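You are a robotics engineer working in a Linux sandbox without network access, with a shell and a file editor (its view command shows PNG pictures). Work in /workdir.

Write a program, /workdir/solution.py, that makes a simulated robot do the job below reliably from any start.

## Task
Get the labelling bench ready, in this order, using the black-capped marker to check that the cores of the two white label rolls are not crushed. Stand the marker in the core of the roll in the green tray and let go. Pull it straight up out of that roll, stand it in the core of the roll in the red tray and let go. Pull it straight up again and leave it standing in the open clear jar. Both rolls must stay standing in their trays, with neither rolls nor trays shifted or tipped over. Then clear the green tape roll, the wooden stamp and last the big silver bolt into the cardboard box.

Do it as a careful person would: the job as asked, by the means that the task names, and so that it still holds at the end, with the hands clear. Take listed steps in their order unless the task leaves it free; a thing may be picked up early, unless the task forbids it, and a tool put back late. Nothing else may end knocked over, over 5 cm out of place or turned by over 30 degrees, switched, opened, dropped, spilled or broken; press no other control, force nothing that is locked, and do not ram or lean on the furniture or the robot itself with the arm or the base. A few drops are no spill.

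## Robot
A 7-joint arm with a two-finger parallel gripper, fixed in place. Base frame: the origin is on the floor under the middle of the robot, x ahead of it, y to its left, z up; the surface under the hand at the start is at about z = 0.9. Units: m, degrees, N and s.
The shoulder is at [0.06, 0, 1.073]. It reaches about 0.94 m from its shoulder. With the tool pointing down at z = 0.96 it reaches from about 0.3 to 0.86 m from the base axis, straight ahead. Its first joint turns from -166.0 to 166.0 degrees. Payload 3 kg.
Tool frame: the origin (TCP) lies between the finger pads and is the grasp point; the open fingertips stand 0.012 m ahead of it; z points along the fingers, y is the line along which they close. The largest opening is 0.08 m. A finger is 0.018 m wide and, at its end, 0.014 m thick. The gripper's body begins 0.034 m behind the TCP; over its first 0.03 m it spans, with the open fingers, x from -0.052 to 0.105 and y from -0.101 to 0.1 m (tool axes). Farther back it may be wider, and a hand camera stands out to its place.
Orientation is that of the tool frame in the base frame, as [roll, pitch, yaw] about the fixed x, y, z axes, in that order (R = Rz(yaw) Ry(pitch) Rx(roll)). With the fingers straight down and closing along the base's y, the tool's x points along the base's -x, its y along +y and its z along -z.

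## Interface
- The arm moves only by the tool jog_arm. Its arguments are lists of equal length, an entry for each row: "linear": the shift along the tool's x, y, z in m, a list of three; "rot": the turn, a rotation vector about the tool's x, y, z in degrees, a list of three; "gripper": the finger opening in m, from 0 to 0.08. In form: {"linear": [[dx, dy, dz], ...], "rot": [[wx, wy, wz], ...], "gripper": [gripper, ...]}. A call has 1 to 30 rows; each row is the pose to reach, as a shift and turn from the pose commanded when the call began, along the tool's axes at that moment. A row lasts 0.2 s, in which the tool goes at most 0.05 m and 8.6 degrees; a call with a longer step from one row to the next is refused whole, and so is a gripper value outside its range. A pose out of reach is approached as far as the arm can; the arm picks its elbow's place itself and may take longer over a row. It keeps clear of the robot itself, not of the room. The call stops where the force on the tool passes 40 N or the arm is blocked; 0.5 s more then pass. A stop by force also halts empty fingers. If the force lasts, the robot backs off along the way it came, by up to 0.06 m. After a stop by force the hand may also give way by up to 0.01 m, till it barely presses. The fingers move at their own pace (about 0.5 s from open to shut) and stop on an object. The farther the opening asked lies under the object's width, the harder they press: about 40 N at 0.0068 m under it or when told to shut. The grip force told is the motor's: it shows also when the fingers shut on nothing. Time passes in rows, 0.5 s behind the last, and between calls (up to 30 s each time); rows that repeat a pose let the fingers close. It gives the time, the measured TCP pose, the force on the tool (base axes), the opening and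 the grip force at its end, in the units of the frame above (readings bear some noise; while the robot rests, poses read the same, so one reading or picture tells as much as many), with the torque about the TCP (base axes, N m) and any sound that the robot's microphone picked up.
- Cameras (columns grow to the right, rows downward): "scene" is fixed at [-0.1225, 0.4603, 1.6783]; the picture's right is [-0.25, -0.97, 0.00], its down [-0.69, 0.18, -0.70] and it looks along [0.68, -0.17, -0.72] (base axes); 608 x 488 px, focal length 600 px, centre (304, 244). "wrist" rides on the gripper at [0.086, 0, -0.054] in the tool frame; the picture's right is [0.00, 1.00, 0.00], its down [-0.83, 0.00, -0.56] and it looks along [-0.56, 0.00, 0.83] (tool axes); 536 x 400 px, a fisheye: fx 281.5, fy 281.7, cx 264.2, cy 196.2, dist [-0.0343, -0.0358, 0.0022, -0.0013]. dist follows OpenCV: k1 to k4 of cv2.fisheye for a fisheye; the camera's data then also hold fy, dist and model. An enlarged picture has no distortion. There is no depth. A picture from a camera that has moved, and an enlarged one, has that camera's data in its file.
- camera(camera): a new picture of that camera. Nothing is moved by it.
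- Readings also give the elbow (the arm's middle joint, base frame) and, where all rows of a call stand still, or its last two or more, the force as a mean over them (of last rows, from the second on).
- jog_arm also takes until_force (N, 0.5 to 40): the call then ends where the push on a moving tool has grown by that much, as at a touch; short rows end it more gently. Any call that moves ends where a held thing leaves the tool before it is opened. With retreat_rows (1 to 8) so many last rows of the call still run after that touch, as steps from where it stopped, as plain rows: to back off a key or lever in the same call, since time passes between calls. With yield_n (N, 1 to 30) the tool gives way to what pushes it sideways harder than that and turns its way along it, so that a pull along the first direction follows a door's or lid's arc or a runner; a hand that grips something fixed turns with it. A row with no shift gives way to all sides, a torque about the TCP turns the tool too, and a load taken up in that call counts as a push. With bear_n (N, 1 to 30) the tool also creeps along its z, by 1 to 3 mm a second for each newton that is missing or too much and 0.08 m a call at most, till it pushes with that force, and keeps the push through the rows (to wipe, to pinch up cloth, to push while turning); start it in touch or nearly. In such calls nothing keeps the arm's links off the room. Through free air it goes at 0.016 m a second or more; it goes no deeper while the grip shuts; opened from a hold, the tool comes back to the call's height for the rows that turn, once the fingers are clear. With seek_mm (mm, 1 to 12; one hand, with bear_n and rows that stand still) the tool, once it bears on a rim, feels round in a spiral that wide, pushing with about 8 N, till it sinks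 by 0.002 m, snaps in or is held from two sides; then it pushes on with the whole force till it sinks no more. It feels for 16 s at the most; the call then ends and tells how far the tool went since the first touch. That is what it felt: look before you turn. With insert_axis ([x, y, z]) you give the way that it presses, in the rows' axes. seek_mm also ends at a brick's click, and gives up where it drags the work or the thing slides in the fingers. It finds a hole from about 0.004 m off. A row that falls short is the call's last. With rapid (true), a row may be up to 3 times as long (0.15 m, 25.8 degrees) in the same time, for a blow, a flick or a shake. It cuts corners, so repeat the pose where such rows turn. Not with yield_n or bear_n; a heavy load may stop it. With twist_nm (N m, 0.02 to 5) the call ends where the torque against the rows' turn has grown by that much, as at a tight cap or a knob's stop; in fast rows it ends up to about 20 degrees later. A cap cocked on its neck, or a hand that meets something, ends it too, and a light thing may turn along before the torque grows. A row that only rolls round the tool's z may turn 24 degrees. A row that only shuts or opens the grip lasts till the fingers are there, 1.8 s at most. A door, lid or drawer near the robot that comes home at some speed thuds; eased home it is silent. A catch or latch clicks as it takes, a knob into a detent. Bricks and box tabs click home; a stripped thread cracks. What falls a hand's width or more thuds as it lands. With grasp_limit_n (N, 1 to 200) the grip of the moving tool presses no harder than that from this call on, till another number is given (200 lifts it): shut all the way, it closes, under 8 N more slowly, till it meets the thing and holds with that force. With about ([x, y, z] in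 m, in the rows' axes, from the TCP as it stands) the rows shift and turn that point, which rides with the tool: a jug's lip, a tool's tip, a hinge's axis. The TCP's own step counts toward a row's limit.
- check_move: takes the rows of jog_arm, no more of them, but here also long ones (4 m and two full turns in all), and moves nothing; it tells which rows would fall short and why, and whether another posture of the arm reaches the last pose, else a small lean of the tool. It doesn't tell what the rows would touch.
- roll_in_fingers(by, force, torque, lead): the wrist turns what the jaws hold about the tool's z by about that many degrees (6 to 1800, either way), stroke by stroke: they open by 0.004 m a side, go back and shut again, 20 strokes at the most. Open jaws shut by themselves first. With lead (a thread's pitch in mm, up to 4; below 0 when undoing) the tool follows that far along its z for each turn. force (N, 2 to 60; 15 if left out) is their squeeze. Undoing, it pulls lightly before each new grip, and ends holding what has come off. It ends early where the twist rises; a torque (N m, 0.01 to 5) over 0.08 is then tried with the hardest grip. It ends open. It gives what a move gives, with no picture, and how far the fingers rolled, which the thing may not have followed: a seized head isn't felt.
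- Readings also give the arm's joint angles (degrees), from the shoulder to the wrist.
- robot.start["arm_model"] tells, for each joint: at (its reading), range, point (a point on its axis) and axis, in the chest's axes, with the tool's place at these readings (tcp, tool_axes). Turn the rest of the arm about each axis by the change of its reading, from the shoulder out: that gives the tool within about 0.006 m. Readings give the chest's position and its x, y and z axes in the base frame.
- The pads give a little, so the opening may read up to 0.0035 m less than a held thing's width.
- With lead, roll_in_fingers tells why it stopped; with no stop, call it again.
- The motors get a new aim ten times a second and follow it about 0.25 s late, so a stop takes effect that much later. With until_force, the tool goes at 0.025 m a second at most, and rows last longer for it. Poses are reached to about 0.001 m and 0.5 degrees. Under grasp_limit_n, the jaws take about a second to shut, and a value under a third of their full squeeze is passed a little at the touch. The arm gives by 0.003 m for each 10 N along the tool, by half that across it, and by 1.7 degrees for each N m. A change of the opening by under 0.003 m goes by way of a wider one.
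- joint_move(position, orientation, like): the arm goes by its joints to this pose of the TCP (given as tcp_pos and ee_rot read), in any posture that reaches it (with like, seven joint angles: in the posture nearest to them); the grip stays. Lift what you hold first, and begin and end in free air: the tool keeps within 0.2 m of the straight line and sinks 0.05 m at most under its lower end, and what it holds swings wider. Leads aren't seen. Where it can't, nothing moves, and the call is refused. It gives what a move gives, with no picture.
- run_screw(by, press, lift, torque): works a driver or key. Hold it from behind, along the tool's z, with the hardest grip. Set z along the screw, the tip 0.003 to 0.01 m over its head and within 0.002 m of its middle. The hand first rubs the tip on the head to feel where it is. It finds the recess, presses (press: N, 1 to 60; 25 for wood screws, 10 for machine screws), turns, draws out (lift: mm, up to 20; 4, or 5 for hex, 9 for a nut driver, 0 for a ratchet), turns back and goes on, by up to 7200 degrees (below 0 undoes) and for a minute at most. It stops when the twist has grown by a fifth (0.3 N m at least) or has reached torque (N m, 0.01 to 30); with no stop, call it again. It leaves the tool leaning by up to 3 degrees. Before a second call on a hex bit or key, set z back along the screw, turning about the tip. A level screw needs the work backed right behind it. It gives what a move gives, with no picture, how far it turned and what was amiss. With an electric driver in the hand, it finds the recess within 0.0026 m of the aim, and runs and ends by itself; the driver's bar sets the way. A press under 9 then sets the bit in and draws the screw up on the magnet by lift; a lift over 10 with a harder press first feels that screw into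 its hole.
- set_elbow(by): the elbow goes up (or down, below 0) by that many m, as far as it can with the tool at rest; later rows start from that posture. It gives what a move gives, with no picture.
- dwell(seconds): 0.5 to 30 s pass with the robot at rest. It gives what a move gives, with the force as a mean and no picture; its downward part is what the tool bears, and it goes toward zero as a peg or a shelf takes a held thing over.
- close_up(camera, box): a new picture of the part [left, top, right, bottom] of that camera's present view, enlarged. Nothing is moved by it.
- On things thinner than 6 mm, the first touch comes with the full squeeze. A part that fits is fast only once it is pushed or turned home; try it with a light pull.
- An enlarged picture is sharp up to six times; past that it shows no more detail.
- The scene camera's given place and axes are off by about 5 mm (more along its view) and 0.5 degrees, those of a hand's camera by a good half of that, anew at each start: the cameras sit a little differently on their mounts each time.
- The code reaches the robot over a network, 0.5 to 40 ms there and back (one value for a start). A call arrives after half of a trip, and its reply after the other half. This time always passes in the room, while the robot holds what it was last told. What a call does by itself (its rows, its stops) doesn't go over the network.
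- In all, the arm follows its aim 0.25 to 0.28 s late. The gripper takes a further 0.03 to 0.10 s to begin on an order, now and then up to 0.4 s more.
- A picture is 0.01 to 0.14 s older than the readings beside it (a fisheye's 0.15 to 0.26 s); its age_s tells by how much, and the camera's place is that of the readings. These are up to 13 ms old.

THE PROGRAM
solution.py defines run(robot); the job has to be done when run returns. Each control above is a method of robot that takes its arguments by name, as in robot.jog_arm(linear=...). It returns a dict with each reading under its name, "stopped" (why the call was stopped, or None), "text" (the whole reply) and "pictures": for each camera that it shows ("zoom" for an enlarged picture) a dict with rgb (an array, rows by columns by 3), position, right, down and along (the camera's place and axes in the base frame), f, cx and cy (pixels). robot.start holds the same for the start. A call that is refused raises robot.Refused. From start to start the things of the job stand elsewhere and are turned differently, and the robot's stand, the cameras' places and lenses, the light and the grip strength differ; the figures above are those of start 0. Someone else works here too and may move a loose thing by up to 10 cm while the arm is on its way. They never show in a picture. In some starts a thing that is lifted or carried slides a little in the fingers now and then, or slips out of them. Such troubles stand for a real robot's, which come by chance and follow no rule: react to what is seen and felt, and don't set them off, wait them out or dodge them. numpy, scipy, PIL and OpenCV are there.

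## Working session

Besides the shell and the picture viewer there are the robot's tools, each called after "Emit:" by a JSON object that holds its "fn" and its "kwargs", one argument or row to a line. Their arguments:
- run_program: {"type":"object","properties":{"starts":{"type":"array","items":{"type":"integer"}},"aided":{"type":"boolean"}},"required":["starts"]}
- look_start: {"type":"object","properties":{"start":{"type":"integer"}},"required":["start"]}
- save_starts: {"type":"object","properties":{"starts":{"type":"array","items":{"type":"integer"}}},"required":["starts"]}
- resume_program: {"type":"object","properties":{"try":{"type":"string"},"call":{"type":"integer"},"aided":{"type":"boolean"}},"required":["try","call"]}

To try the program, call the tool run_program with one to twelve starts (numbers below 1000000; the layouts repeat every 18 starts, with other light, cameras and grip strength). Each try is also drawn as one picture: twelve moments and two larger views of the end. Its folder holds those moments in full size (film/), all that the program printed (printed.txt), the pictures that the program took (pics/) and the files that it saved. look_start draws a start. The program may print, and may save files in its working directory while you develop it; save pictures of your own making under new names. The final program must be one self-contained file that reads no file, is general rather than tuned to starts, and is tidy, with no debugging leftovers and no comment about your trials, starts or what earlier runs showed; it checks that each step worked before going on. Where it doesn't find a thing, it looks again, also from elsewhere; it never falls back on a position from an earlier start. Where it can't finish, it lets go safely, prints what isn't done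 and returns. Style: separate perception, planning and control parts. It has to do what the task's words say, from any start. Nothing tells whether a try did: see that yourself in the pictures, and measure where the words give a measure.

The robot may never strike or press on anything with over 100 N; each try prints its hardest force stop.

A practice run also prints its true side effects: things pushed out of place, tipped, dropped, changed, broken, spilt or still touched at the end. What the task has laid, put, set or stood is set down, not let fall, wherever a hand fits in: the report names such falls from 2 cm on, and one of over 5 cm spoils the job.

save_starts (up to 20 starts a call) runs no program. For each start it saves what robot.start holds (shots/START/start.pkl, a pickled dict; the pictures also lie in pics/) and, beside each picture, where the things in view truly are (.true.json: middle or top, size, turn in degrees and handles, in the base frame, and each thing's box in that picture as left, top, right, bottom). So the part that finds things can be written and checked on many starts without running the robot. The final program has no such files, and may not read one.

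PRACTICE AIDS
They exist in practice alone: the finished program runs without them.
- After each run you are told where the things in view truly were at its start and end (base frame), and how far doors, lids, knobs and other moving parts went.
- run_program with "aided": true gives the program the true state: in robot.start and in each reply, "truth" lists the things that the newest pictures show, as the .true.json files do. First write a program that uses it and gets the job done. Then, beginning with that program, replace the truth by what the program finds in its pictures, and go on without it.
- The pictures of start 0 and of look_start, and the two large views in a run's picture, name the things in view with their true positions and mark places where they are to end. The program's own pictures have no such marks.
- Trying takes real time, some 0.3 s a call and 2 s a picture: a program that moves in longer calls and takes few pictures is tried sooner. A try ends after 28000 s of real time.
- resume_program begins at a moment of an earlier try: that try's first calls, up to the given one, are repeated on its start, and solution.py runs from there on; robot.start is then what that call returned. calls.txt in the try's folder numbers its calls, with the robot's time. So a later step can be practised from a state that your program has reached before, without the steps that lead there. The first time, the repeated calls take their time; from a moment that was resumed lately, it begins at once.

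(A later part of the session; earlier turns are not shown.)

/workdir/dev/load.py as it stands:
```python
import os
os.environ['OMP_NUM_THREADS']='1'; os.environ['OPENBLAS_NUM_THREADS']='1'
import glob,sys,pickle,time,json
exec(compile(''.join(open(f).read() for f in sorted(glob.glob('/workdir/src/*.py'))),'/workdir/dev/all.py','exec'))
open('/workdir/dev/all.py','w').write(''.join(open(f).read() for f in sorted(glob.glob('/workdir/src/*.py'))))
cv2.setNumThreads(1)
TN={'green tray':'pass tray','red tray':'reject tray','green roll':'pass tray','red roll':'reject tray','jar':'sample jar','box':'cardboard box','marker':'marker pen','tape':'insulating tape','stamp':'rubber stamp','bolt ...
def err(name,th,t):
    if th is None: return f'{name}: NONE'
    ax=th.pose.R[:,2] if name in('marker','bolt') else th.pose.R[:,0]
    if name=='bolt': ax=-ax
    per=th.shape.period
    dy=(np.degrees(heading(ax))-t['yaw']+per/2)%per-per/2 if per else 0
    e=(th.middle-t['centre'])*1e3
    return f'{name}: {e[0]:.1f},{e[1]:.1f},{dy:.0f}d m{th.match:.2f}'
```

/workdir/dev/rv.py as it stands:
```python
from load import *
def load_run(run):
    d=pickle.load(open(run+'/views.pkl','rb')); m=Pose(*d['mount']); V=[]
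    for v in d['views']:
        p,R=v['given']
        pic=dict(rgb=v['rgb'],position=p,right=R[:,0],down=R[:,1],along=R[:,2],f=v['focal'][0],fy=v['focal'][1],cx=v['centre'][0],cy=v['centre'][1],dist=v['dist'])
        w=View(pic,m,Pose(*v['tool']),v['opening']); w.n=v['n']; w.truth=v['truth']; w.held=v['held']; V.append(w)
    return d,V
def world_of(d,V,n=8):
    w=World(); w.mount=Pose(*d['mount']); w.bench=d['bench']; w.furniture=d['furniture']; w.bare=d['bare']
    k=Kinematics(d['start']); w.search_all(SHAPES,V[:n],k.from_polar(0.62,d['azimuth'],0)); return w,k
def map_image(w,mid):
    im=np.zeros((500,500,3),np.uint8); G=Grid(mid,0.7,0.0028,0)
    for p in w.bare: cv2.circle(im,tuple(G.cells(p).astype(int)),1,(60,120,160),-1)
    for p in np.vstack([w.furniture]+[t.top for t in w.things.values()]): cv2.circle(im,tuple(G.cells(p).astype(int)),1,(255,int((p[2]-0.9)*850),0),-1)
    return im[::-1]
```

```bash
cd /workdir; cat src/b_perception.py
```

```text
# ==================================================================================================
# Perception: pictures and colours
# ==================================================================================================

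def ramp(value, zero, one):
    return np.clip((value - zero) / (one - zero), 0, 1)


def colour_maps(rgb):
    """How well each pixel shows each colour, from 0 to 1, judged against the bench's wood."""
    logs = np.log(cv2.GaussianBlur(rgb.astype(np.float32), (0, 0), 0.7) + 6)
    tones = np.dstack([logs[..., 0] - logs[..., 1], logs[..., 1] - logs[..., 2], logs.mean(2)])
    wood = np.array([0.14, 0.23, 4.9], np.float32)
    for tolerance in ([0.09, 0.13, 0.9], [0.05, 0.08, 0.7]):
        woody = (np.abs(tones - wood) < tolerance).all(2)
        if woody.mean() > 0.02:
            wood = np.median(tones[woody], axis=0)
    red, yellow, light = np.moveaxis(tones - wood, 2, 0)
    paleness = -(0.11 * red + 0.19 * yellow) / 0.048        # 0 on wood, 1 on white, grey or black
    maps = {"green": ramp(red, -0.16, -0.34) * ramp(yellow, -0.12, -0.02),
            "red": ramp(red - yellow, 0.25, 0.5),
            "blue": ramp(red + yellow, -0.33, -0.55) * ramp(yellow, -0.1, -0.2)}
    plain = (1 - maps["green"]) * (1 - maps["red"]) * ramp(red + yellow, -0.9, -0.6)
    maps["brown"] = ramp(red + yellow, 0.1, 0.26) * ramp(red, 0.03, 0.09) * plain
    maps["warm"] = np.maximum(maps["brown"], maps["red"])
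    maps["grey"] = ramp(paleness, 0.25, 0.65) * plain
    maps["white"] = maps["grey"] * ramp(light, -0.7, -0.35)
    maps["dark"] = ramp(light + 0.6 * (1 - np.clip(paleness, 0, 1)), -0.3, -0.7) * plain
    maps["cream"] = ramp(red, -0.03, -0.07) * ramp(light, -0.35, -0.05) * plain
    maps["wood"] = ramp(np.abs(red), 0.09, 0.05) * ramp(np.abs(yellow - 0.02), 0.15, 0.09)
    maps["silver"] = maps["grey"] * (1 - cv2.dilate(maps["blue"], disc(2)))
    maps["clutter"] = 1 - np.maximum(maps["wood"], maps["brown"])
    for colour in ("green", "blue", "cream"):
        maps["not " + colour] = 1 - maps[colour]
    return maps


class Grid:
    """Square cells on a level plane round a middle."""

    def __init__(self, middle, reach, cell, z):
        self.cell, self.z, self.size = cell, z, 2 * int(reach / cell) + 1
        self.origin = np.array(middle[:2]) - cell * (self.size // 2)

    def points(self):
        return self.place(np.dstack(np.meshgrid(np.arange(self.size), np.arange(self.size))))

    def place(self, cells):
        xy = self.origin + self.cell * np.asarray(cells)
        return np.concatenate([xy, np.full_like(xy[..., :1], self.z)], axis=-1)

    def cells(self, points):
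        return (points[..., :2] - self.origin) / self.cell


def fill_hull(image, points, value):
    hull = cv2.convexHull(np.round(np.clip(points, -2e4, 2e4) * 16).astype(np.int32))
    cv2.fillConvexPoly(image, hull, value, cv2.LINE_8, 4)


def disc(radius):
    return cv2.getStructuringElement(cv2.MORPH_ELLIPSE, (2 * radius + 1, 2 * radius + 1))


class View:
    """A picture with its camera's geometry; mount corrects how the camera sits on the hand."""

    def __init__(self, picture, mount=Pose(), tool=None, opening=OPEN):
        self.rgb, self.tool, self.opening = picture["rgb"], tool, opening
        self.focal = np.array([picture["f"], picture.get("fy", picture["f"])])
        self.centre = np.array([picture["cx"], picture["cy"]])
        self.fisheye = picture.get("dist")
        axes = np.column_stack([picture["right"], picture["down"], picture["along"]])
        self.given = Pose(picture["position"], Rotation.from_matrix(axes).as_matrix())
        self.camera = self.given @ mount

    def colours(self):
        return colour_maps(self.rgb)

    def clear(self):
        """1 where the picture shows the room, 0 on the hand and on the lens's dark rim."""
        clear = np.ones(self.rgb.shape[:2], np.uint8)
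        if self.fisheye is not None:
            rows, columns = np.indices(clear.shape)
            clear &= np.hypot(columns - self.centre[0], rows - self.centre[1]) < 0.92 * self.focal[0]
            for xs, ys, zs in finger_spans(self.opening) + HAND_BODY[:1]:
                points = block(xs, np.linspace(*ys, 15), zs)
                outline = self.project(self.tool.apply(points)).reshape(2, 15, 2, 2)
                for i in range(14):
                    fill_hull(clear, outline[:, i:i + 2].reshape(-1, 2), 0)
        return cv2.erode(clear, disc(4), borderValue=0).astype(np.float32)

    def _stretch(self, angle):
        return 1 + np.polyval([*self.fisheye[::-1], 0], angle ** 2)

    def project(self, points):
        local = self.camera.local(points)
        if self.fisheye is None:
            return self.centre + self.focal * local[..., :2] / np.maximum(local[..., 2:], 1e-3)
        across = np.linalg.norm(local[..., :2], axis=-1, keepdims=True) + 1e-12
        angle = np.minimum(np.arctan2(across, local[..., 2:]), 1.3)
        return self.centre + self.focal * local[..., :2] * angle * self._stretch(angle) / across

    def cast(self, points, z):
        """Where the lines of sight through the points meet a level plane."""
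        rays = points - self.camera.p
        return self.camera.p + rays * (z - self.camera.p[2]) / np.minimum(rays[..., 2:], -1e-3)

    def top_views(self, images, grid):
        """Images of this view as they would look painted on a grid."""
        pixels = self.project(grid.points).astype(np.float32)
        return [cv2.remap(image, pixels, None, cv2.INTER_LINEAR) for image in images]

    def weight(self, points):
        """How finely this view resolves the bench at the points."""
        rays = self.camera.p - points
        return np.maximum(rays[..., 2], 0) / np.linalg.norm(rays, axis=-1) ** 3

    def unhidden(self, things):
        """The clear part of the picture without what these things cover."""
        covered = np.zeros(self.clear.shape, np.uint8)
        for thing in things:
            for corners in thing.shape.solid or [corners for _, corners in thing.shape.parts]:
                points = thing.pose.apply(corners)
                if self.camera.local(points)[:, 2].min() > 0.01:
                    fill_hull(covered, self.project(points), 1)
        return self.clear * (1 - cv2.dilate(covered, disc(2)))


# ==================================================================================================
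# Perception: the hand camera's mount and the bench's height, from the wood's grain
# ==================================================================================================

PATCH, SEARCH = 13, 11


def grain(view, grid):
    """The wood's pattern from above, and where whole patches of it are to be seen."""
    wood = cv2.morphologyEx(view.colours["wood"], cv2.MORPH_CLOSE, disc(2)) * view.clear
    light, wood = view.top_views([np.log(view.rgb.astype(np.float32).mean(2) + 4), wood], grid)
    pattern = cv2.GaussianBlur(light, (0, 0), 1) - cv2.GaussianBlur(light, (0, 0), 4)
    whole = cv2.erode(np.uint8(wood > 0.5), np.ones((2 * PATCH + 9,) * 2), borderValue=0)
    border = PATCH + SEARCH
    return pattern, np.pad(whole[border:-border, border:-border], border)


def patch_shift(first, second, x, y):
    """How far the patch of one pattern at (x, y) lies shifted in another; None if unsure."""
    def around(image, reach):
        return image[y - reach:y + reach + 1, x - reach:x + reach + 1]
    likeness = cv2.matchTemplate(around(second, PATCH + SEARCH), around(first, PATCH),
                                 cv2.TM_CCOEFF_NORMED).astype(float)
    j, i = np.unravel_index(likeness.argmax(), likeness.shape)
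    if likeness[j, i] < 0.7 or min(i, j) == 0 or max(i, j) == 2 * SEARCH:
        return None
    peak = likeness[j - 1:j + 2, i - 1:i + 2]
    slope = np.array([peak[1, 2] - peak[1, 0], peak[2, 1] - peak[0, 1]]) / 2
    mixed = (peak[0, 0] + peak[2, 2] - peak[0, 2] - peak[2, 0]) / 4
    bend = np.array([[np.diff(peak[1], 2)[0], mixed], [mixed, np.diff(peak[:, 1], 2)[0]]])
    if np.linalg.eigvalsh(bend).max() > -0.005:
        return None
    return np.array([i, j]) - SEARCH - np.linalg.solve(bend, slope)


def calibrate(views, middle):
    """The mount correction and bench height under which the views agree on the wood's grain."""
    grid = Grid(middle, 0.42, 0.00125, NOMINAL_BENCH)
    grains = [grain(view, grid) for view in views]
    sightings = []
    for (a, (first, in_a)), (b, (second, in_b)) in itertools.combinations(zip(views, grains), 2):
        spots = cv2.goodFeaturesToTrack(first, 60, 0.02, 16, mask=in_a & in_b, blockSize=13)
        for x, y in [] if spots is None else spots[:, 0].astype(int):
            shift = patch_shift(first, second, x, y)
            if shift is not None:
                sightings.append([(view.given.p, view.given.R, view.camera.local(grid.place(cell)))
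                                  for view, cell in ((a, [x, y]), (b, shift + [x, y]))])
    if len(sightings) < 30:
        return Pose(), NOMINAL_BENCH
    places, axes, rays = (np.array([[side[k] for side in pair] for pair in sightings])
                          for k in range(3))
    expected_error = np.array([0.005] * 3 + [0.01] * 3 + [0.001])

    def disagreement(x):
        origins = places + axes @ x[:3]
        along = np.einsum("nsij,nsj->nsi", axes @ turn(x[3:6]), rays)
        spots = origins + along * (NOMINAL_BENCH + x[6] - origins[..., 2:]) / along[..., 2:]
        return np.append((spots[:, 0, :2] - spots[:, 1, :2]) / 0.0005, x / expected_error)

    x = least_squares(disagreement, np.zeros(7), loss="soft_l1", x_scale=1e-3).x
    return Pose(x[:3], turn(x[3:6])), NOMINAL_BENCH + x[6]


# ==================================================================================================
# Perception: finding things by their colours and outlines
# ==================================================================================================

def draw_parts(shape, pose, size, to_cells):
    """A picture of a shape: 0 round it, k on its k-th colour and 255 where any colour will do."""
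    labels = np.zeros((size, size), np.uint8)
    for colour, corners in shape.parts:
        label = shape.colours.index(colour) + 1 if colour else 255
        fill_hull(labels, to_cells(pose.apply(corners)), label)
    return labels


def surround(labels, width):
    return (cv2.dilate(np.uint8(labels > 0), disc(width)) > 0) & (labels == 0)


def mean_under(image, stencil):
    return cv2.filter2D(image, -1, np.float32(stencil / max(1, stencil.sum())))


def colour_layers(view, mask, shape, grid):
    """On a grid: the shape's colours, then what should not be round each, then what is seen."""
    images = [view.colours[colour] * mask for colour in shape.colours]
    *wanted, seen = view.top_views(images + [mask], grid)
    unwanted = [image * (not colour.startswith("not")) for image, colour in zip(wanted, shape.colours)]
    if shape.slender:
        clutter, = view.top_views([view.colours["clutter"] * mask], grid)
        broad = cv2.morphologyEx(clutter + 1 - seen, cv2.MORPH_OPEN, disc(round(0.014 / grid.cell)))
        wanted, unwanted = [np.maximum(0, wanted[0] - broad)], [clutter]
    return np.array(wanted + unwanted + [seen])


def rough_poses(views, masks, shape, bench, near, reach, count):
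    """The best few poses of a shape on the bench, from a joint top view of the views."""
    size = np.linalg.norm(np.ptp(shape.corners, axis=0)) / 2 + 0.015
    grid = Grid(near, reach + size, 0.002, bench + shape.level)
    total = sum(colour_layers(view, mask, shape, grid) * view.weight(grid.points)
                for view, mask in zip(views, masks))
    wanted, unwanted = np.split(np.float32(total[:-1] / (total[-1] + 1e-3)), 2)
    unwanted[:, total[-1] < 0.1] = 0.7
    within = np.linalg.norm(grid.points[..., :2] - near[:2], axis=2) <= reach
    stencil = Grid([0, 0], size, grid.cell, 0)
    found = []
    for degrees in range(0, shape.period or 1, 10):
        pose = Pose(R=turn(UP * np.radians(degrees))) @ shape.rest
        labels = draw_parts(shape, pose, stencil.size, stencil.cells)
        scores = [mean_under(wanted[k], labels == k + 1)
                  - 0.7 * mean_under(unwanted[k], surround(labels, 5)) for k in range(len(wanted))]
        score = (np.mean(scores, axis=0) + np.min(scores, axis=0)) * within
        for _ in range(2):
            _, best, _, cell = cv2.minMaxLoc(score)
            found.append((best, pose.shifted([*grid.place(cell)[:2], bench])))
            cv2.circle(score, cell, 15, 0, -1)
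    poses = []
    for score, pose in sorted(found, key=lambda entry: -entry[0]):
        if score > 0.2 and all(np.linalg.norm(pose.p - other.p) > 0.025
                               or angle_between(pose.R, other.R) > 0.8 for other in poses):
            poses.append(pose)
        if len(poses) == count:
            break
    return poses


class OutlineFit:
    """Compares a shape's outline with the colours that some views show near a pose.

    With even, the shape's small parts count as much as its large ones.
    """

    def __init__(self, views, masks, shape, pose, even=False):
        self.shape, self.start, self.middle = shape, pose, Thing(shape, pose).middle
        self.layers, corners = [], pose.apply(shape.corners)
        for view, mask in zip(views, masks):
            if view.camera.p[2] < corners[:, 2].max() + 0.02:
                continue
            reach = np.abs(view.cast(corners, self.middle[2]) - self.middle).max() + 0.025
            grid = Grid(self.middle, reach, reach / 90, self.middle[2])
            images = colour_layers(view, mask, shape, grid)
            self.layers.append((view, grid, view.weight(self.middle) * grid.cell ** 2,
                                *np.split(images[:-1], 2), images[-1]))
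        self.shares = np.ones(len(shape.colours))
        if even:
            areas = [1 + sum(np.sum(labels == k + 1) for labels, *_ in self._drawn(pose))
                     for k in range(len(shape.colours))]
            self.shares = np.mean(areas) / areas

    def _drawn(self, pose):
        for view, grid, *rest in self.layers:
            yield draw_parts(self.shape, pose, grid.size,
                             lambda points: grid.cells(view.cast(points, grid.z))), grid, *rest

    def overlap(self, pose):
        """The area that shows its right colour, less the area that does not."""
        return sum(weight * self.shares[k] * np.sum((2 * image - seen)[labels == k + 1])
                   for labels, _, weight, wanted, _, seen in self._drawn(pose)
                   for k, image in enumerate(wanted))

    def match(self, pose):
        """Near 1 if each part shows its colour and the surround does not; None if out of sight."""
        sums = np.zeros((len(self.shape.colours), 4))
        least_hidden = np.ones(len(sums))
        for labels, grid, weight, wanted, unwanted, seen in self._drawn(pose):
            ring = surround(labels, max(2, round(0.008 / grid.cell)))
            for k in range(len(sums)):
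                part = labels == k + 1
                sums[k] += weight * np.array([wanted[k][part].sum(), seen[part].sum(),
                                              unwanted[k][ring].sum(), seen[ring].sum()])
                least_hidden[k] = min(least_hidden[k], 1 - seen[part].sum() / max(1, part.sum()))
        if least_hidden.max() > self.shape.most_hidden:
            return None
        return np.min(sums[:, 0] / sums[:, 1] - 0.7 * sums[:, 2] / (sums[:, 3] + 1e-12))

    def best(self, motions, pivot=None):
        """The best fit that the motions (rows of a shift and a turn, as first steps) allow."""
        pivot = self.middle if pivot is None else pivot

        def moved(amounts):
            motion = amounts @ motions
            rotation = turn(motion[3:])
            return Pose(pivot + motion[:3] - rotation @ pivot, rotation) @ self.start

        amounts = np.zeros(len(motions))
        for step in (1.0, -0.4):
            simplex = amounts + step * np.eye(len(motions) + 1, len(motions), -1)
            amounts = minimize(lambda a: -self.overlap(moved(a)), amounts, method="Nelder-Mead",
                               options={"initial_simplex": simplex, "xatol": 0.05, "fatol": 1,
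                                        "maxfev": 40 * len(motions)}).x
        return Thing(self.shape, moved(amounts), self.match(moved(amounts)) or 0.0)


MOTIONS = np.diag([0.004, 0.004, 0.004, 0.1, 0.1, 0.1])


def find_on_bench(views, shape, bench, near, reach, others=(), noted=None):
    """The thing of this shape that rests within reach of a place, or None.

    A pose that was noted before is kept, and only refined, unless another fits clearly better.
    """
    masks = [view.unhidden(others) for view in views]
    motions = MOTIONS[[0, 1, 5] if shape.period else [0, 1]]
    starts = [(pose, 0) for pose in rough_poses(views, masks, shape, bench, near, reach, 3)]
    if noted:
        starts.append((Pose([*noted.p[:2], bench + shape.rest.p[2]], noted.R), 0.08))
    fits = [(OutlineFit(views, masks, shape, pose).best(motions), bonus) for pose, bonus in starts]
    return max((fit for fit in fits if fit[0].match >= shape.least_match),
               key=lambda fit: fit[0].match + fit[1], default=[None])[0]


def box_pattern(view, box):
    """The light and dark inside the box, drawn from above in the box's own frame."""
    xs, ys = (np.arange(-half, half, 0.001) for half in BOX_INSIDE)
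    points = box.pose.apply(block(xs, ys, [0.025])).reshape(len(xs), len(ys), 3)
    light = np.log(cv2.remap(view.rgb, np.float32(view.project(points)), None, cv2.INTER_LINEAR) + 6.0)
    return cv2.GaussianBlur(light, (0, 0), 1.2) - cv2.GaussianBlur(light, (0, 0), 8)


def changed_area(before, after):
    """The area, in square millimetres, over which one pattern shows what the other does not."""
    beyond = np.maximum(after - cv2.dilate(before, disc(3)), cv2.erode(before, disc(3)) - after)
    return np.count_nonzero(beyond.max(2) > 0.08)


def survey_bench(views, bench, middle, things):
    """The top points of whatever large and grey stands on the bench, and the clear wood's."""
    grid = Grid(middle, 0.7, 0.008, bench)
    greys = [cv2.morphologyEx(np.maximum(view.colours["grey"], view.colours["dark"]),
                              cv2.MORPH_CLOSE, disc(2)) for view in views]
    masks = [view.unhidden(things) for view in views]

    def share(images, z):
        level = Grid(middle, 0.7, grid.cell, z)
        shown, seen = np.sum([view.top_views([image * mask, mask], level)
                              for view, image, mask in zip(views, images, masks)], axis=0)
        return shown, seen

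    wood, seen = share([view.colours["wood"] for view in views], bench)
    bare = cv2.morphologyEx(np.uint8((wood > 0.6 * seen) & (seen > 0.9)), cv2.MORPH_OPEN, disc(2))
    if not bare.any():
        raise Setback("the bench is not in sight")
    _, regions = cv2.connectedComponents(cv2.dilate(bare, disc(4)))
    bare &= regions == np.bincount(regions[bare > 0]).argmax()
    on_bench = np.zeros_like(bare)
    fill_hull(on_bench, cv2.boxPoints(cv2.minAreaRect(cv2.findNonZero(bare))), 1)
    under_things = np.zeros_like(bare)
    for thing in things:
        fill_hull(under_things, grid.cells(thing.top), 1)
    bare |= cv2.dilate(under_things, disc(2)) & cv2.erode(on_bench, disc(3))
    grey, seen = share(greys, bench)
    standing = np.uint8((seen - grey < 0.5) & (seen > 0.5)) & cv2.erode(on_bench, disc(2))
    standing = cv2.morphologyEx(standing, cv2.MORPH_OPEN, disc(3)) > 0
    heights = np.zeros(standing.shape)
    for height in np.arange(0.02, 0.31, 0.02):
        heights[standing] = height
        grey, seen = share(greys, bench + height)
        standing &= seen - grey < 0.5
    # Tall furniture has handles that are too thin and clear to be seen.
    heights = np.maximum(heights, cv2.dilate(heights * (heights > 0.25), disc(3)))
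    tops = grid.points + heights[..., None] * UP
    return tops[heights > 0], grid.points[bare > 0]


# ==================================================================================================
# Perception: the marker in the fingers and in its holders
# ==================================================================================================

SIDE, TAIL_JOINT, CAP_JOINT, CAP_END = range(4)
EDGE_KINDS = np.repeat([SIDE, TAIL_JOINT, CAP_JOINT, CAP_END], [28, 9, 9, 9])


def marker_edges(pose, eye):
    """Points on the marker's visible edges, the edges' directions and their lighter sides."""
    axis = pose.R[:, 2]
    offset = eye - pose.p - (eye - pose.p) @ axis * axis
    front = unit(offset)
    side = np.cross(axis, front)
    horizon = np.arccos(min(1, BARREL_RADIUS / np.linalg.norm(offset)))
    end_in_sight = (eye - pose.p) @ axis > MARKER_LENGTH
    arc = np.linspace(-0.7, 0.7, 9)
    angles = np.concatenate([np.repeat([-horizon, horizon], 14), arc, arc, arc + np.pi * end_in_sight])
    along = np.concatenate([np.tile(np.linspace(TAIL_END + 0.003, CAP_START - 0.003, 14), 2),
                            np.repeat([TAIL_END, CAP_START, MARKER_LENGTH], 9)])
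    radii = np.array([BARREL_RADIUS, BARREL_RADIUS, CAP_RADIUS, CAP_END_RADIUS])[EDGE_KINDS]
    outward = np.outer(np.cos(angles), front) + np.outer(np.sin(angles), side)
    around = np.outer(np.cos(angles), side) - np.outer(np.sin(angles), front)
    on_side = (EDGE_KINDS == SIDE)[:, None]
    lighter = np.outer(np.where(EDGE_KINDS == CAP_JOINT, -1, 1), axis)
    return (pose.p + np.outer(along, axis) + radii[:, None] * outward,
            np.where(on_side, axis, around), np.where(on_side, -outward, lighter))


def snap_to_edges(view, image, pose, reach):
    """Where the picture shows the marker's edges: pixels, normals and each edge's strength."""
    points, tangents, lighter = marker_edges(pose, view.camera.p)
    pixels = view.project(points)
    normals = unit(view.project(points + 1e-4 * tangents) - pixels) @ [[0, 1], [-1, 0]]
    normals[np.sum(normals * (view.project(points + 1e-4 * lighter) - pixels), axis=1) < 0] *= -1
    steps = np.arange(-reach, reach + 0.1, 0.25)
    samples = (pixels[:, None] + steps[:, None] * normals[:, None])[..., ::-1].transpose(2, 0, 1)
    slopes = np.gradient([map_coordinates(channel, samples, order=1, mode="nearest")
                          for channel in image], 0.25, axis=2)
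    strength = np.where(EDGE_KINDS[:, None] == SIDE, np.linalg.norm(slopes, axis=0),
                        np.maximum(slopes.sum(0), 0)) * np.exp(-0.3 * (steps / reach) ** 2)
    near_peak = np.maximum(strength - 0.7 * strength.max(1, keepdims=True), 0)
    near_peak *= np.abs(steps - steps[strength.argmax(1), None]) < 2
    shifts = near_peak @ steps / (near_peak.sum(1) + 1e-9)
    return pixels + shifts[:, None] * normals, normals, ramp(strength.max(1), 2, 8)


def fit_marker(view, held, slide, pivot):
    """The held marker's pose, and the share of its edges that the picture bears out.

    The fit begins where it sat, slid along itself and pivoted between the pads by so much.
    """
    image = np.moveaxis(cv2.GaussianBlur(view.rgb.astype(np.float32), (0, 0), 0.8), 2, 0)
    axis = held.R[:, 2]
    shifts = np.array([np.cross(Y, axis), Y, axis])
    # The unknowns: three shifts, three turns, and how far the blur moves each kind of edge.
    # A marker that hangs straight from the fingers can hardly shift across itself.
    usual = np.array([0.0015 + 0.008 * abs(axis[0]), 0.001, 0.02, 0.03, 0.3, 0.03, 0.3, 0.5, 0.5, 1])

    def slipped(x):
        return Pose(x[:3] @ shifts, turn(x[3:6])) @ held

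    def misses(x):
        points = marker_edges(view.tool @ slipped(x), view.camera.p)[0]
        return np.sum((view.project(points) - edges) * normals, axis=1) - x[6:][EDGE_KINDS]

    def residuals(x):
        scaled = trust * misses(x) * 4 / reach
        return np.append(np.sign(scaled) * np.sqrt(np.log1p(scaled ** 2)), x / usual)

    x = np.array([0, 0, slide, 0, pivot, 0, 0, 0, 0, 0], float)
    for reach in (12, 6, 3, 3):
        edges, normals, trust = snap_to_edges(view, image, view.tool @ slipped(x), reach)
        x = least_squares(residuals, x, x_scale=usual, max_nfev=10).x
    borne_out = (np.abs(misses(x)) < 1) & (trust > 0.5)
    share = np.mean([borne_out[EDGE_KINDS == kind].mean() for kind in range(4)])
    return slipped(x), share - 0.005 * np.sum((x / usual) ** 2)


def find_held_marker(view, held):
    """Where the marker sits in the tool frame, starting from where it sat; None if not seen."""
    best, best_share = None, 0.5
    for pivot in (0, -0.15, 0.15, -0.35, 0.35, -0.6, 0.6):
        for slide in (0, -0.008, -0.016, -0.024, 0.008):
            pose, share = fit_marker(view, held, slide, pivot)
            if share > 0.85:
                return pose
            if share > best_share:
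                best, best_share = pose, share
        if best_share > 0.7:
            break
    return best


def find_standing_marker(view, foot, rim, most_lean):
    """The marker standing on a foot point in a holder of some rim height, or None."""
    shape = SHAPES["marker"]
    showing = Shape([("white", drum(BARREL_RADIUS, min(rim, 0.06) + 0.006, CAP_START)),
                     shape.parts[2]], 0)
    pivot = foot + UP * rim * 0.45
    fit = OutlineFit([view], [view.clear], showing, Pose(foot), even=True)

    def leaning(tilt):
        rotation = turn([*tilt, 0])
        return Pose(pivot + rotation @ (foot - pivot), rotation)

    tilts = [np.zeros(2)] + [lean * np.array([np.cos(a), np.sin(a)]) for a in full_circle(12)
                             for lean in np.arange(most_lean, 0, -0.07)]
    tilt = max(tilts, key=lambda tilt: fit.overlap(leaning(tilt)))
    fit = OutlineFit([view], [view.clear], showing, leaning(tilt), even=True)
    found = fit.best(MOTIONS[3:5] / 2, pivot)
    return Thing(shape, found.pose, found.match) if found.match > 0.3 else None
```

```bash
cd /workdir; cat dev/hooks.py build.sh dev/ed.py dev/sum.sh dev/simall.sh; ls dev runs
```

```text
# ---- DEV HOOKS
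import time as _time, pickle as _pickle, traceback as _tb
_TN={'green tray':'pass tray','red tray':'reject tray','green roll':'pass tray','red roll':'reject tray','jar':'sample jar','box':'cardboard box','marker':'marker pen','tape':'insulating tape','stamp':'rubber stamp','bolt':'bolt'}
np.set_printoptions(suppress=True); _LOG=[]; _TR={}; _N=[0]; _t0=_time.time(); _CK=[0]
def _log(*a): _LOG.append(f'[{_N[0]} {_CK[0]:.0f}s] '+' '.join(str(x) for x in a))
class _Robot:
    def __init__(s,r): s._r=r; s.start=r.start; s.Refused=r.Refused; s._note(r.start)
    def _note(s,o):
        for x in o.get('truth',[]) or []:
            if x['name'] in _TN.values():
                old=_TR.get(x['name'])
                if old and np.linalg.norm(np.subtract(old['centre'],x['centre']))>0.0015 and x['name']!=_TN.get(_JOB[0].held_name if _JOB else None): _log('TRUTH moved',x['name'],old['centre'],x['centre'],x.get('yaw'),x.get('tilt'))
                _TR[x['name']]=x
    def __getattr__(s,k):
        f=getattr(s._r,k)
        def g(**kw):
            o=f(**kw); _N[0]+=1; s._note(o); _CK[0]=o.get('clock',_CK[0])
            if k=='check_move' and 'fall short' in o['text']: _log('CHECK',len(kw['rot']),o['text'][:150])
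            if k=='set_elbow': _log('elbow',_Q[0],o['joint angles'])
            _Q[0]=o.get('joint angles',_Q[0])
            if o.get('stopped'): _log('STOP',k,o['stopped'][:75],o.get('tcp_pos'),o.get('contact_force'))
            for l in o['text'].split('\n'):
                if 'sound' in l or 'heard' in l: _log('SOUND',l)
            return o
        return g
_Q=[0]; _JOB=[]; _VIEWS=[]
def _err(name,th):
    t=_TR.get(_TN[name])
    if th is None: return f'{name}:NONE'
    if t is None: return f'{name}:{th.middle.round(3)} m{th.match:.2f}'
    e=(th.middle-t['centre'])*1e3
    return f'{name}:{e[0]:.1f},{e[1]:.1f},{e[2]:.1f} m{th.match:.2f}'
def _wrap(cls,name,after=None,before=None):
    f=getattr(cls,name)
    def g(s,*a,**k):
        if before: before(s,*a,**k)
        r=f(s,*a,**k)
        if after: after(s,r,*a,**k)
        return r
    setattr(cls,name,g)
def _pose(s): return f'p{s.arm.pose.p.round(4)} yaw{np.degrees(tool_angles(s.arm.pose.R)[0]):.0f} lean{np.degrees(np.arcsin(s.arm.pose.R[2,0])):.0f} q{np.degrees(s.arm.joints).round().astype(int)} w{s.arm.width}'
_wrap(Job,'__init__',lambda s,r,*a:_JOB.append(s))
_wrap(Job,'survey',lambda s,r:_log('survey',(s.world.mount.p*1e3).round(1),np.degrees(rotvec(s.world.mount.R)).round(2),round(s.world.bench,4),' | '.join(_err(n,s.world.things.get(n)) for n in SHAPES)))
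_wrap(Job,'measure',lambda s,r,n,*a:_log('measure',_err(n,s.world.things.get(n))))
_wrap(Job,'find_again',before=lambda s,n,*a:_log('FIND AGAIN',n))
_wrap(Job,'find_nearby',lambda s,r,n:_log('NEARBY',r,_err(n,s.world.things.get(n)),s.world.things[n].pose.R[:,2].round(2) if r else '',_TR.get(_TN[n],{}).get('tilt')))
_wrap(Job,'carry_over_box',lambda s,r,n:_log('place',n,round(r.fall,4),round(r.cost,1)))
_ca=changed_area
def changed_area(*a):
    r=_ca(*a); _log('changed',r); return r
_tk=World.track
def _track(s,*a,**k):
    b=dict(s.things); _tk(s,*a,**k)
    for n in b:
        d=np.linalg.norm(b[n].middle-s.things[n].middle)
        if d>0.004 and n not in s.boxed: _log('TRACKED',f'{d*1e3:.0f}mm',_err(n,s.things[n]))
World.track=_track
_wrap(Job,'close_on',lambda s,r,n,*a:_log('holding',n,_pose(s)))
_wrap(Job,'let_go',before=lambda s,*a:_log('let go',s.held_name,_pose(s),s.arm.reading['contact_force'],'low z',round((s.arm.pose@s.held.pose).apply(s.held.shape.corners)[:,2].min(),4)))
_wrap(Job,'measure_held_marker',lambda s,r,*a:_log(f'held moved {r*1e3:.1f}',(s.held.pose.p*1e3).round(1),s.held.pose.R[:,2].round(3),_err('marker',Thing(s.held.shape,s.arm.pose@s.held.pose,_SH[0])),_TR.get('marker pen',{}).get('tilt')))
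_wrap(Job,'see_marker_in',lambda s,r,h:_log('see in',h,r,_err('marker',s.world.things.get('marker')),'lean',np.degrees(np.arccos(s.world.things['marker'].pose.R[2,2])).round(1) if r else None,_TR.get('marker pen',{}).get('tilt')))
_wrap(Arm,'look',lambda s,v,*a:_VIEWS.append(dict(n=_N[0],rgb=v.rgb,given=(v.given.p,v.given.R),tool=(v.tool.p,v.tool.R),opening=v.opening,focal=v.focal,centre=v.centre,dist=v.fisheye,truth=dict(_TR),held=(_JOB[0].held_name,_JOB[0].held.pose.p,_JOB[0].held.pose.R) if _JOB[0].held else None)))
_SH=[0]; _fm=fit_marker
def fit_marker(*a,**k):
    r=_fm(*a,**k); _SH[0]=r[1]; return r
_si=Setback.__init__
def _sinit(s,*a): _si(s,*a); _log('SETBACK',*a)
Setback.__init__=_sinit
_run=run; _print=print
def print(*a):
    if a[0]!='setback:': _log(*a)
    if a[0]=='NOT done:': _print(*a)
def run(robot):
    try: _run(_Robot(robot))
    except Exception: _log('CRASH',_tb.format_exc()[-1500:]); _print('CRASH')
    open('log.txt','w').write('\n'.join(_LOG)+f'\nreal {_time.time()-_t0:.0f}s cpu {_time.process_time():.0f}s\n')
    w=_JOB[0].world if _JOB else None
    if w: _pickle.dump(dict(views=_VIEWS,mount=(w.mount.p,w.mount.R),bench=w.bench,furniture=w.furniture,bare=w.bare,azimuth=_JOB[0].azimuth,start={k:v for k,v in robot.start.items()}),open('views.pkl','wb'))
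#!/bin/bash
cd /workdir
if [ "$1" = final ]; then cat src/*.py > solution.py; else cat src/*.py dev/hooks.py > solution.py; fi
python3 -c "import ast;ast.parse(open('solution.py').read())"
def sub(f,a,b,n=1):
    f='/workdir/src/'+{'A':'a_geometry','B':'b_perception','C':'c_planning','D':'d_control','E':'e_job'}[f]+'.py' if len(f)==1 else f
    s=open(f).read(); assert s.count(a)>=1,(f,a); open(f,'w').write(s.replace(a,b) if n==0 else s.replace(a,b,n))
def between(f,a,b,new):
    """replace from the start of a up to (not including) b"""
    f='/workdir/src/'+{'A':'a_geometry','B':'b_perception','C':'c_planning','D':'d_control','E':'e_job'}[f]+'.py' if len(f)==1 else f
    s=open(f).read(); i=s.index(a); j=s.index(b,i) if b else len(s); open(f,'w').write(s[:i]+new+s[j:])
#!/bin/bash
# notable lines of run logs
for r in "$@"; do echo "== $r"; grep -v 'held moved [0-3]\.\|done: \(find\|stand\|put\)\|as much as was asked\|CHECK\|measure \|see in .* True\|\] survey\|holding\|let go\|\] place\|TRUTH moved marker pen \[.*, 0.97[0-9]\] \[.*, 0.97[0-9]\]\|TRUTH.*, 0.9[3-6][0-9]\] \[' $r/log.txt | cut -c1-${W:-150}; grep 'NOT done' $r/log.txt; done
#!/bin/bash
cd /workdir/dev; A=(); B=(); i=0; for a in "$@"; do if ((i++%2)); then B+=($a); else A+=($a); fi; done
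python3 sim.py "${A[@]}" > /tmp/a.txt 2>&1 & python3 sim.py "${B[@]}" > /tmp/b.txt 2>&1; wait
cat /tmp/a.txt /tmp/b.txt | sort -n | sed 's/marker /m/g; s/there is //g; s/ml-15 ml-15//'
dev:
all.py
base.py
c2.py
cal.py
collect.py
colstat.py
crop.py
dbg1.py
dbg2.py
ed.py
fit.py
hooks.py
lay.py
load.py
meas.py
meas2.py
meas3.py
mont.py
rv.py
show.py
sim.py
simall.sh
sum.sh
t1.py
t2.py
t3.py
t4.py
t5.py
t8.py
t9.py

runs:
002_start0
003_start12
004_start0
004_start3
005_start12
006_start0
007_start0
008_start0
008_start3
009_start1
009_start2
009_start4
009_start5
009_start6
009_start7
010_start10
010_start11
010_start13
010_start14
010_start15
010_start16
010_start17
010_start8
010_start9
011_start20
011_start21
011_start22
011_start24
011_start25
011_start29
011_start30
012_start22
012_start36
012_start37
012_start41
012_start44
012_start45
012_start46
012_start49
012_start50
012_start51
012_start52
012_start53
013_start46
014_start46
015_start46
016_start46
017_start36
017_start46
017_start50
017_start56
017_start57
017_start58
017_start60
017_start61
017_start65
017_start66
```

```bash
cd /workdir; cat dev/sim.py; for s in 50 57 65; do W=170 dev/sum.sh runs/017_start$s | grep -v "changed [0-9]\{4\}\|^real"; done; grep -c CHECK runs/017_*/log.txt
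```

```text
"""Planning-only simulation: perception is replaced by the truth."""
from rv import *
import load, traceback
from scipy.spatial import Delaunay
np.set_printoptions(suppress=True,precision=3)
G=load.__dict__
def truth_of(start):
    T={}
    for f in glob.glob(f'/workdir/shots/{start}/pics/*.true.json'):
        j=json.load(open(f)); j=j if isinstance(j,list) else j['things']
        for t in j: T[t['name']]=t
    for r in sorted(glob.glob(f'/workdir/runs/*_start{start}/views.pkl'))[-1:]:
        for k,t in pickle.load(open(r,'rb'))['views'][4]['truth'].items(): T.setdefault(k,t)
    return T
def thing_of(n,t):
    sh=SHAPES[n]; yaw=np.radians(t['yaw']); return Thing(sh,Pose([*t['centre'][:2],0.9],turn(UP*yaw))@sh.rest)
def frame(T): return Pose([*T['pass tray']['centre'][:2],0],turn(UP*np.radians(T['pass tray']['yaw'])))
def furniture(start,T):
    runs=sorted(glob.glob(f'/workdir/runs/*_start{start}/views.pkl'))
    src=start if runs else 0
    d=pickle.load(open(sorted(glob.glob(f'/workdir/runs/*_start{src}/views.pkl'))[-1],'rb'))
    M=frame(T)@frame(truth_of(src)).inverse()
    old=[thing_of(n,truth_of(src)[TN[n]]).top for n in SHAPES]; g=Grid(d['bare'].mean(0),0.8,0.008,0.9).points.reshape(-1,3)
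    hull=Delaunay(d['bare'][:,:2]); g=g[(cKDTree(np.vstack(old)[:,:2]).query(g[:,:2])[0]<0.018)&(hull.find_simplex(g[:,:2])>=0)]
    f=d['furniture']
    if int(sorted(glob.glob(f'/workdir/runs/*_start{src}/views.pkl'))[-1].split('/')[3][:3])<=10:
        tall=f[f[:,2]>1.15]; f=top_points(np.vstack([f]+[tall+o for o in circle(0.023,0,12)]),0.008)
    return M.apply(f),M.apply(np.vstack([d['bare'],g]))
class Fake:
    class Refused(Exception): pass
    def __init__(s,start):
        s.start=pickle.load(open(f'/workdir/shots/{start}/start.pkl','rb')); s.k=Kinematics(s.start)
        s.k.low,s.k.high=np.radians(s.start['arm_model']['range']).T
        s.q=np.radians(s.start['joint angles']); s.pose=Pose(s.start['tcp_pos'],Rotation.from_euler('xyz',s.start['ee_rot'],degrees=True).as_matrix()); s.w=0.08; s.n=0; s.grip=0; s.rows=0
    def read(s,stopped=None):
        return {'tcp_pos':s.pose.p,'ee_rot':Rotation.from_matrix(s.pose.R).as_euler('xyz',degrees=True),'joint angles':np.degrees(s.q),'gripper_width':s.w,'stopped':stopped}
    def jog_arm(s,linear,rot,gripper,**o):
        s.n+=1; base=s.pose
        for l,r in zip(linear,rot):
            p=base@Pose(l,turn(np.radians(r))); q=s.k.solve(p,s.q); s.rows+=1
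            if q is None: return s.read('out of reach')
            s.q,s.pose=q,p
        s.w=max(gripper[-1],s.grip) if gripper[-1]==0 else gripper[-1]
        return s.read()
    def check_move(s,**k): return {'text':''}
    def set_elbow(s,by):
        q=s.k.posture(s.pose)
        if q is not None and abs(q[6]-s.q[6])<1.5: s.q=q
        return s.read()
    def joint_move(s,position,orientation,like):
        s.pose=Pose(position,Rotation.from_euler('xyz',orientation,degrees=True).as_matrix()); s.q=np.radians(like); s.jm=getattr(s,'jm',0)+1; return s.read()
class V0:
    def __init__(s): s.tool=Pose()
    def unhidden(s,*a): return None
def simulate(start,seed=0,verbose=False,change=None):
    T=truth_of(start); R=Fake(start); log=[]
    things={n:thing_of(n,T[TN[n]]) for n in SHAPES}
    fur,bare=furniture(start,T)
    rng=np.random.default_rng(seed)
    if seed:
        tree=cKDTree(bare[:,:2])
        for n in ('marker','tape','stamp','bolt','jar','box'):
            if rng.random()<(0.5 if n in('jar','box') else 0): continue
            for _ in range(50):
                a=rng.uniform(0,7); mv=Pose(rng.uniform(.03,.1)*np.array([np.cos(a),np.sin(a),0])); m=things[n].middle*[1,1,0]; Rr=turn(UP*rng.uniform(-.4,.4))
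                th=Thing(things[n].shape,mv@Pose(m-Rr@m,Rr)@things[n].pose)
                oth=cKDTree(np.vstack([t.top for k,t in things.items() if k!=n]+[fur])[:,:2])
                if oth.query(th.top[:,:2])[0].min()>0.02 and tree.query(th.top[:,:2])[0].max()<0.012 and 0.36<R.k.polar(th.middle)[0]<0.85 and np.linalg.norm((th.middle-things['box'].middle)[:2])>(0.06 if n!='box' else -1): things[n]=th; break
    if change: change(things,fur,bare)
    class J(Job):
        def work_azimuth(s,scene): return np.mean([s.kinematics.polar(things[n].middle)[1] for n in('red tray','box')])
        def recalibrate(s,v): pass
        def map_furniture(s,v): s.world.furniture,s.world.bare=fur,bare
        def look(s): return V0()
        def close_on(s,n,w):
            R.grip=w; super().close_on(n,w); log.append(f'{n} l{np.degrees(np.arcsin(s.arm.pose.R[2,0])):.0f}')
        def let_go(s,o):
            n=s.held_name; super().let_go(o); things[n]=s.world[n]
        def look_into_box(s):
            r=super().look_into_box(); a=np.degrees(np.arccos(unit(s.arm.pose.apply(CAMERA_PLACE)-s.world['box'].middle)[2])); a>5 and log.append(f'[v{a:.0f}]'); return r
        def carry_over_box(s,n):
            c=super().carry_over_box(n); log.append(f'-> l{np.degrees(np.arcsin(c.pose.R[2,0])):.0f} f{c.fall*1e3:.0f} c{c.cost-fall_cost(c.fall):.1f}'); return c
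    def search(s,name,views,near,reach,fallen=False,**k):
        if name not in s.things: s.things[name]=things[name]
        return s.things[name]
    World.search=search; World.is_missing=lambda *a:False; Arm.look=lambda s,m:V0(); G['View']=lambda *a:None
    G['find_held_marker']=lambda v,h:h; G['box_pattern']=lambda *a:0; G['changed_area']=lambda *a:1e4
    G['find_standing_marker']=lambda v,foot,*a:Thing(SHAPES['marker'],Pose(foot))
    G['print']=lambda *a:log.append('!!'+str(a[1])) if a[0]!='done:' else None
    G['TRIES']=2
    t=time.time(); job=J(R); steps=job.steps()
    while steps and job.attempt(steps[0][1]): steps.pop(0)
    print(start,seed,'OK  ' if not steps else 'FAIL',f'{time.time()-t:.0f}s r{R.k.polar(things["box"].middle)[0]:.2f}',' '.join(log),flush=True)
    return job
if __name__=='__main__':
    for a in sys.argv[1:]:
        st,_,seed=a.partition(':')
        try: simulate(int(st),int(seed or 0))
        except Exception: print(a,traceback.format_exc()[-600:])
== runs/017_start50
[52 128s] TRUTH moved marker pen [0.409, 0.313, 0.909] [0.411, 0.314, 0.909] -76.0 0
[185 298s] TRUTH moved insulating tape [0.581, 0.313, 0.909] [0.58, 0.314, 0.91] -66.0 0
[246 394s] SETBACK the stamp met something on its way into the box
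[347 470s] SETBACK there is no free way to a viewpoint
[348 503s] SETBACK there is no free way to a viewpoint
[357 535s] NEARBY False bolt:NONE  0
== runs/017_start57
[254 407s] SETBACK the stamp met something on its way into the box
[264 424s] SETBACK the stamp met something on its way into the box
[291 449s] SETBACK there is no free way to a viewpoint
[300 482s] NEARBY True stamp:12.4,5.3,-37.6 m0.57 [ 0.74 -0.6  -0.31] 0
[305 490s] FIND AGAIN stamp
[313 499s] NEARBY True stamp:13.4,4.7,-37.6 m0.53 [ 0.73 -0.61 -0.31] 0
[313 499s] SETBACK there is no free way to take hold of the stamp
[318 508s] FIND AGAIN stamp
[326 517s] NEARBY True stamp:13.6,5.1,-37.6 m0.56 [ 0.74 -0.6  -0.31] 0
[326 517s] SETBACK there is no free way to take hold of the stamp
[331 527s] FIND AGAIN stamp
[339 536s] NEARBY True stamp:13.5,4.6,-37.6 m0.56 [ 0.73 -0.61 -0.31] 0
[339 536s] SETBACK there is no free way to take hold of the stamp
[344 546s] FIND AGAIN stamp
[352 554s] NEARBY True stamp:13.4,4.4,-37.6 m0.55 [ 0.73 -0.61 -0.31] 0
[352 554s] SETBACK there is no free way to take hold of the stamp
[353 561s] NOT done: put the stamp in the box
[353 561s] NOT done: put the bolt in the box
== runs/017_start65
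[41 118s] elbow [41.7, -1.3, -38.3, 129.7, 28.2, 78.7, 38.1] [41.7, -1.3, -38.3, 129.7, 28.1, 78.7, 38.0]
[83 168s] SETBACK there is no free way to a viewpoint
[190 347s] TRUTH moved insulating tape [0.824, 0.106, 0.95] [0.824, 0.105, 0.913] 179.0 0
[236 431s] elbow [53.8, 37.3, -42.7, 85.1, 26.5, 67.8, 74.4] [37.8, 31.5, -20.7, 85.8, 11.9, 64.7, 82.0]
[323 464s] SETBACK there is no free way to a viewpoint
[332 516s] NEARBY False bolt:NONE  0
runs/017_start36/log.txt:35
runs/017_start46/log.txt:40
runs/017_start50/log.txt:60
runs/017_start56/log.txt:5
runs/017_start57/log.txt:22
runs/017_start58/log.txt:5
runs/017_start60/log.txt:15
runs/017_start61/log.txt:50
runs/017_start65/log.txt:67
runs/017_start66/log.txt:5
```

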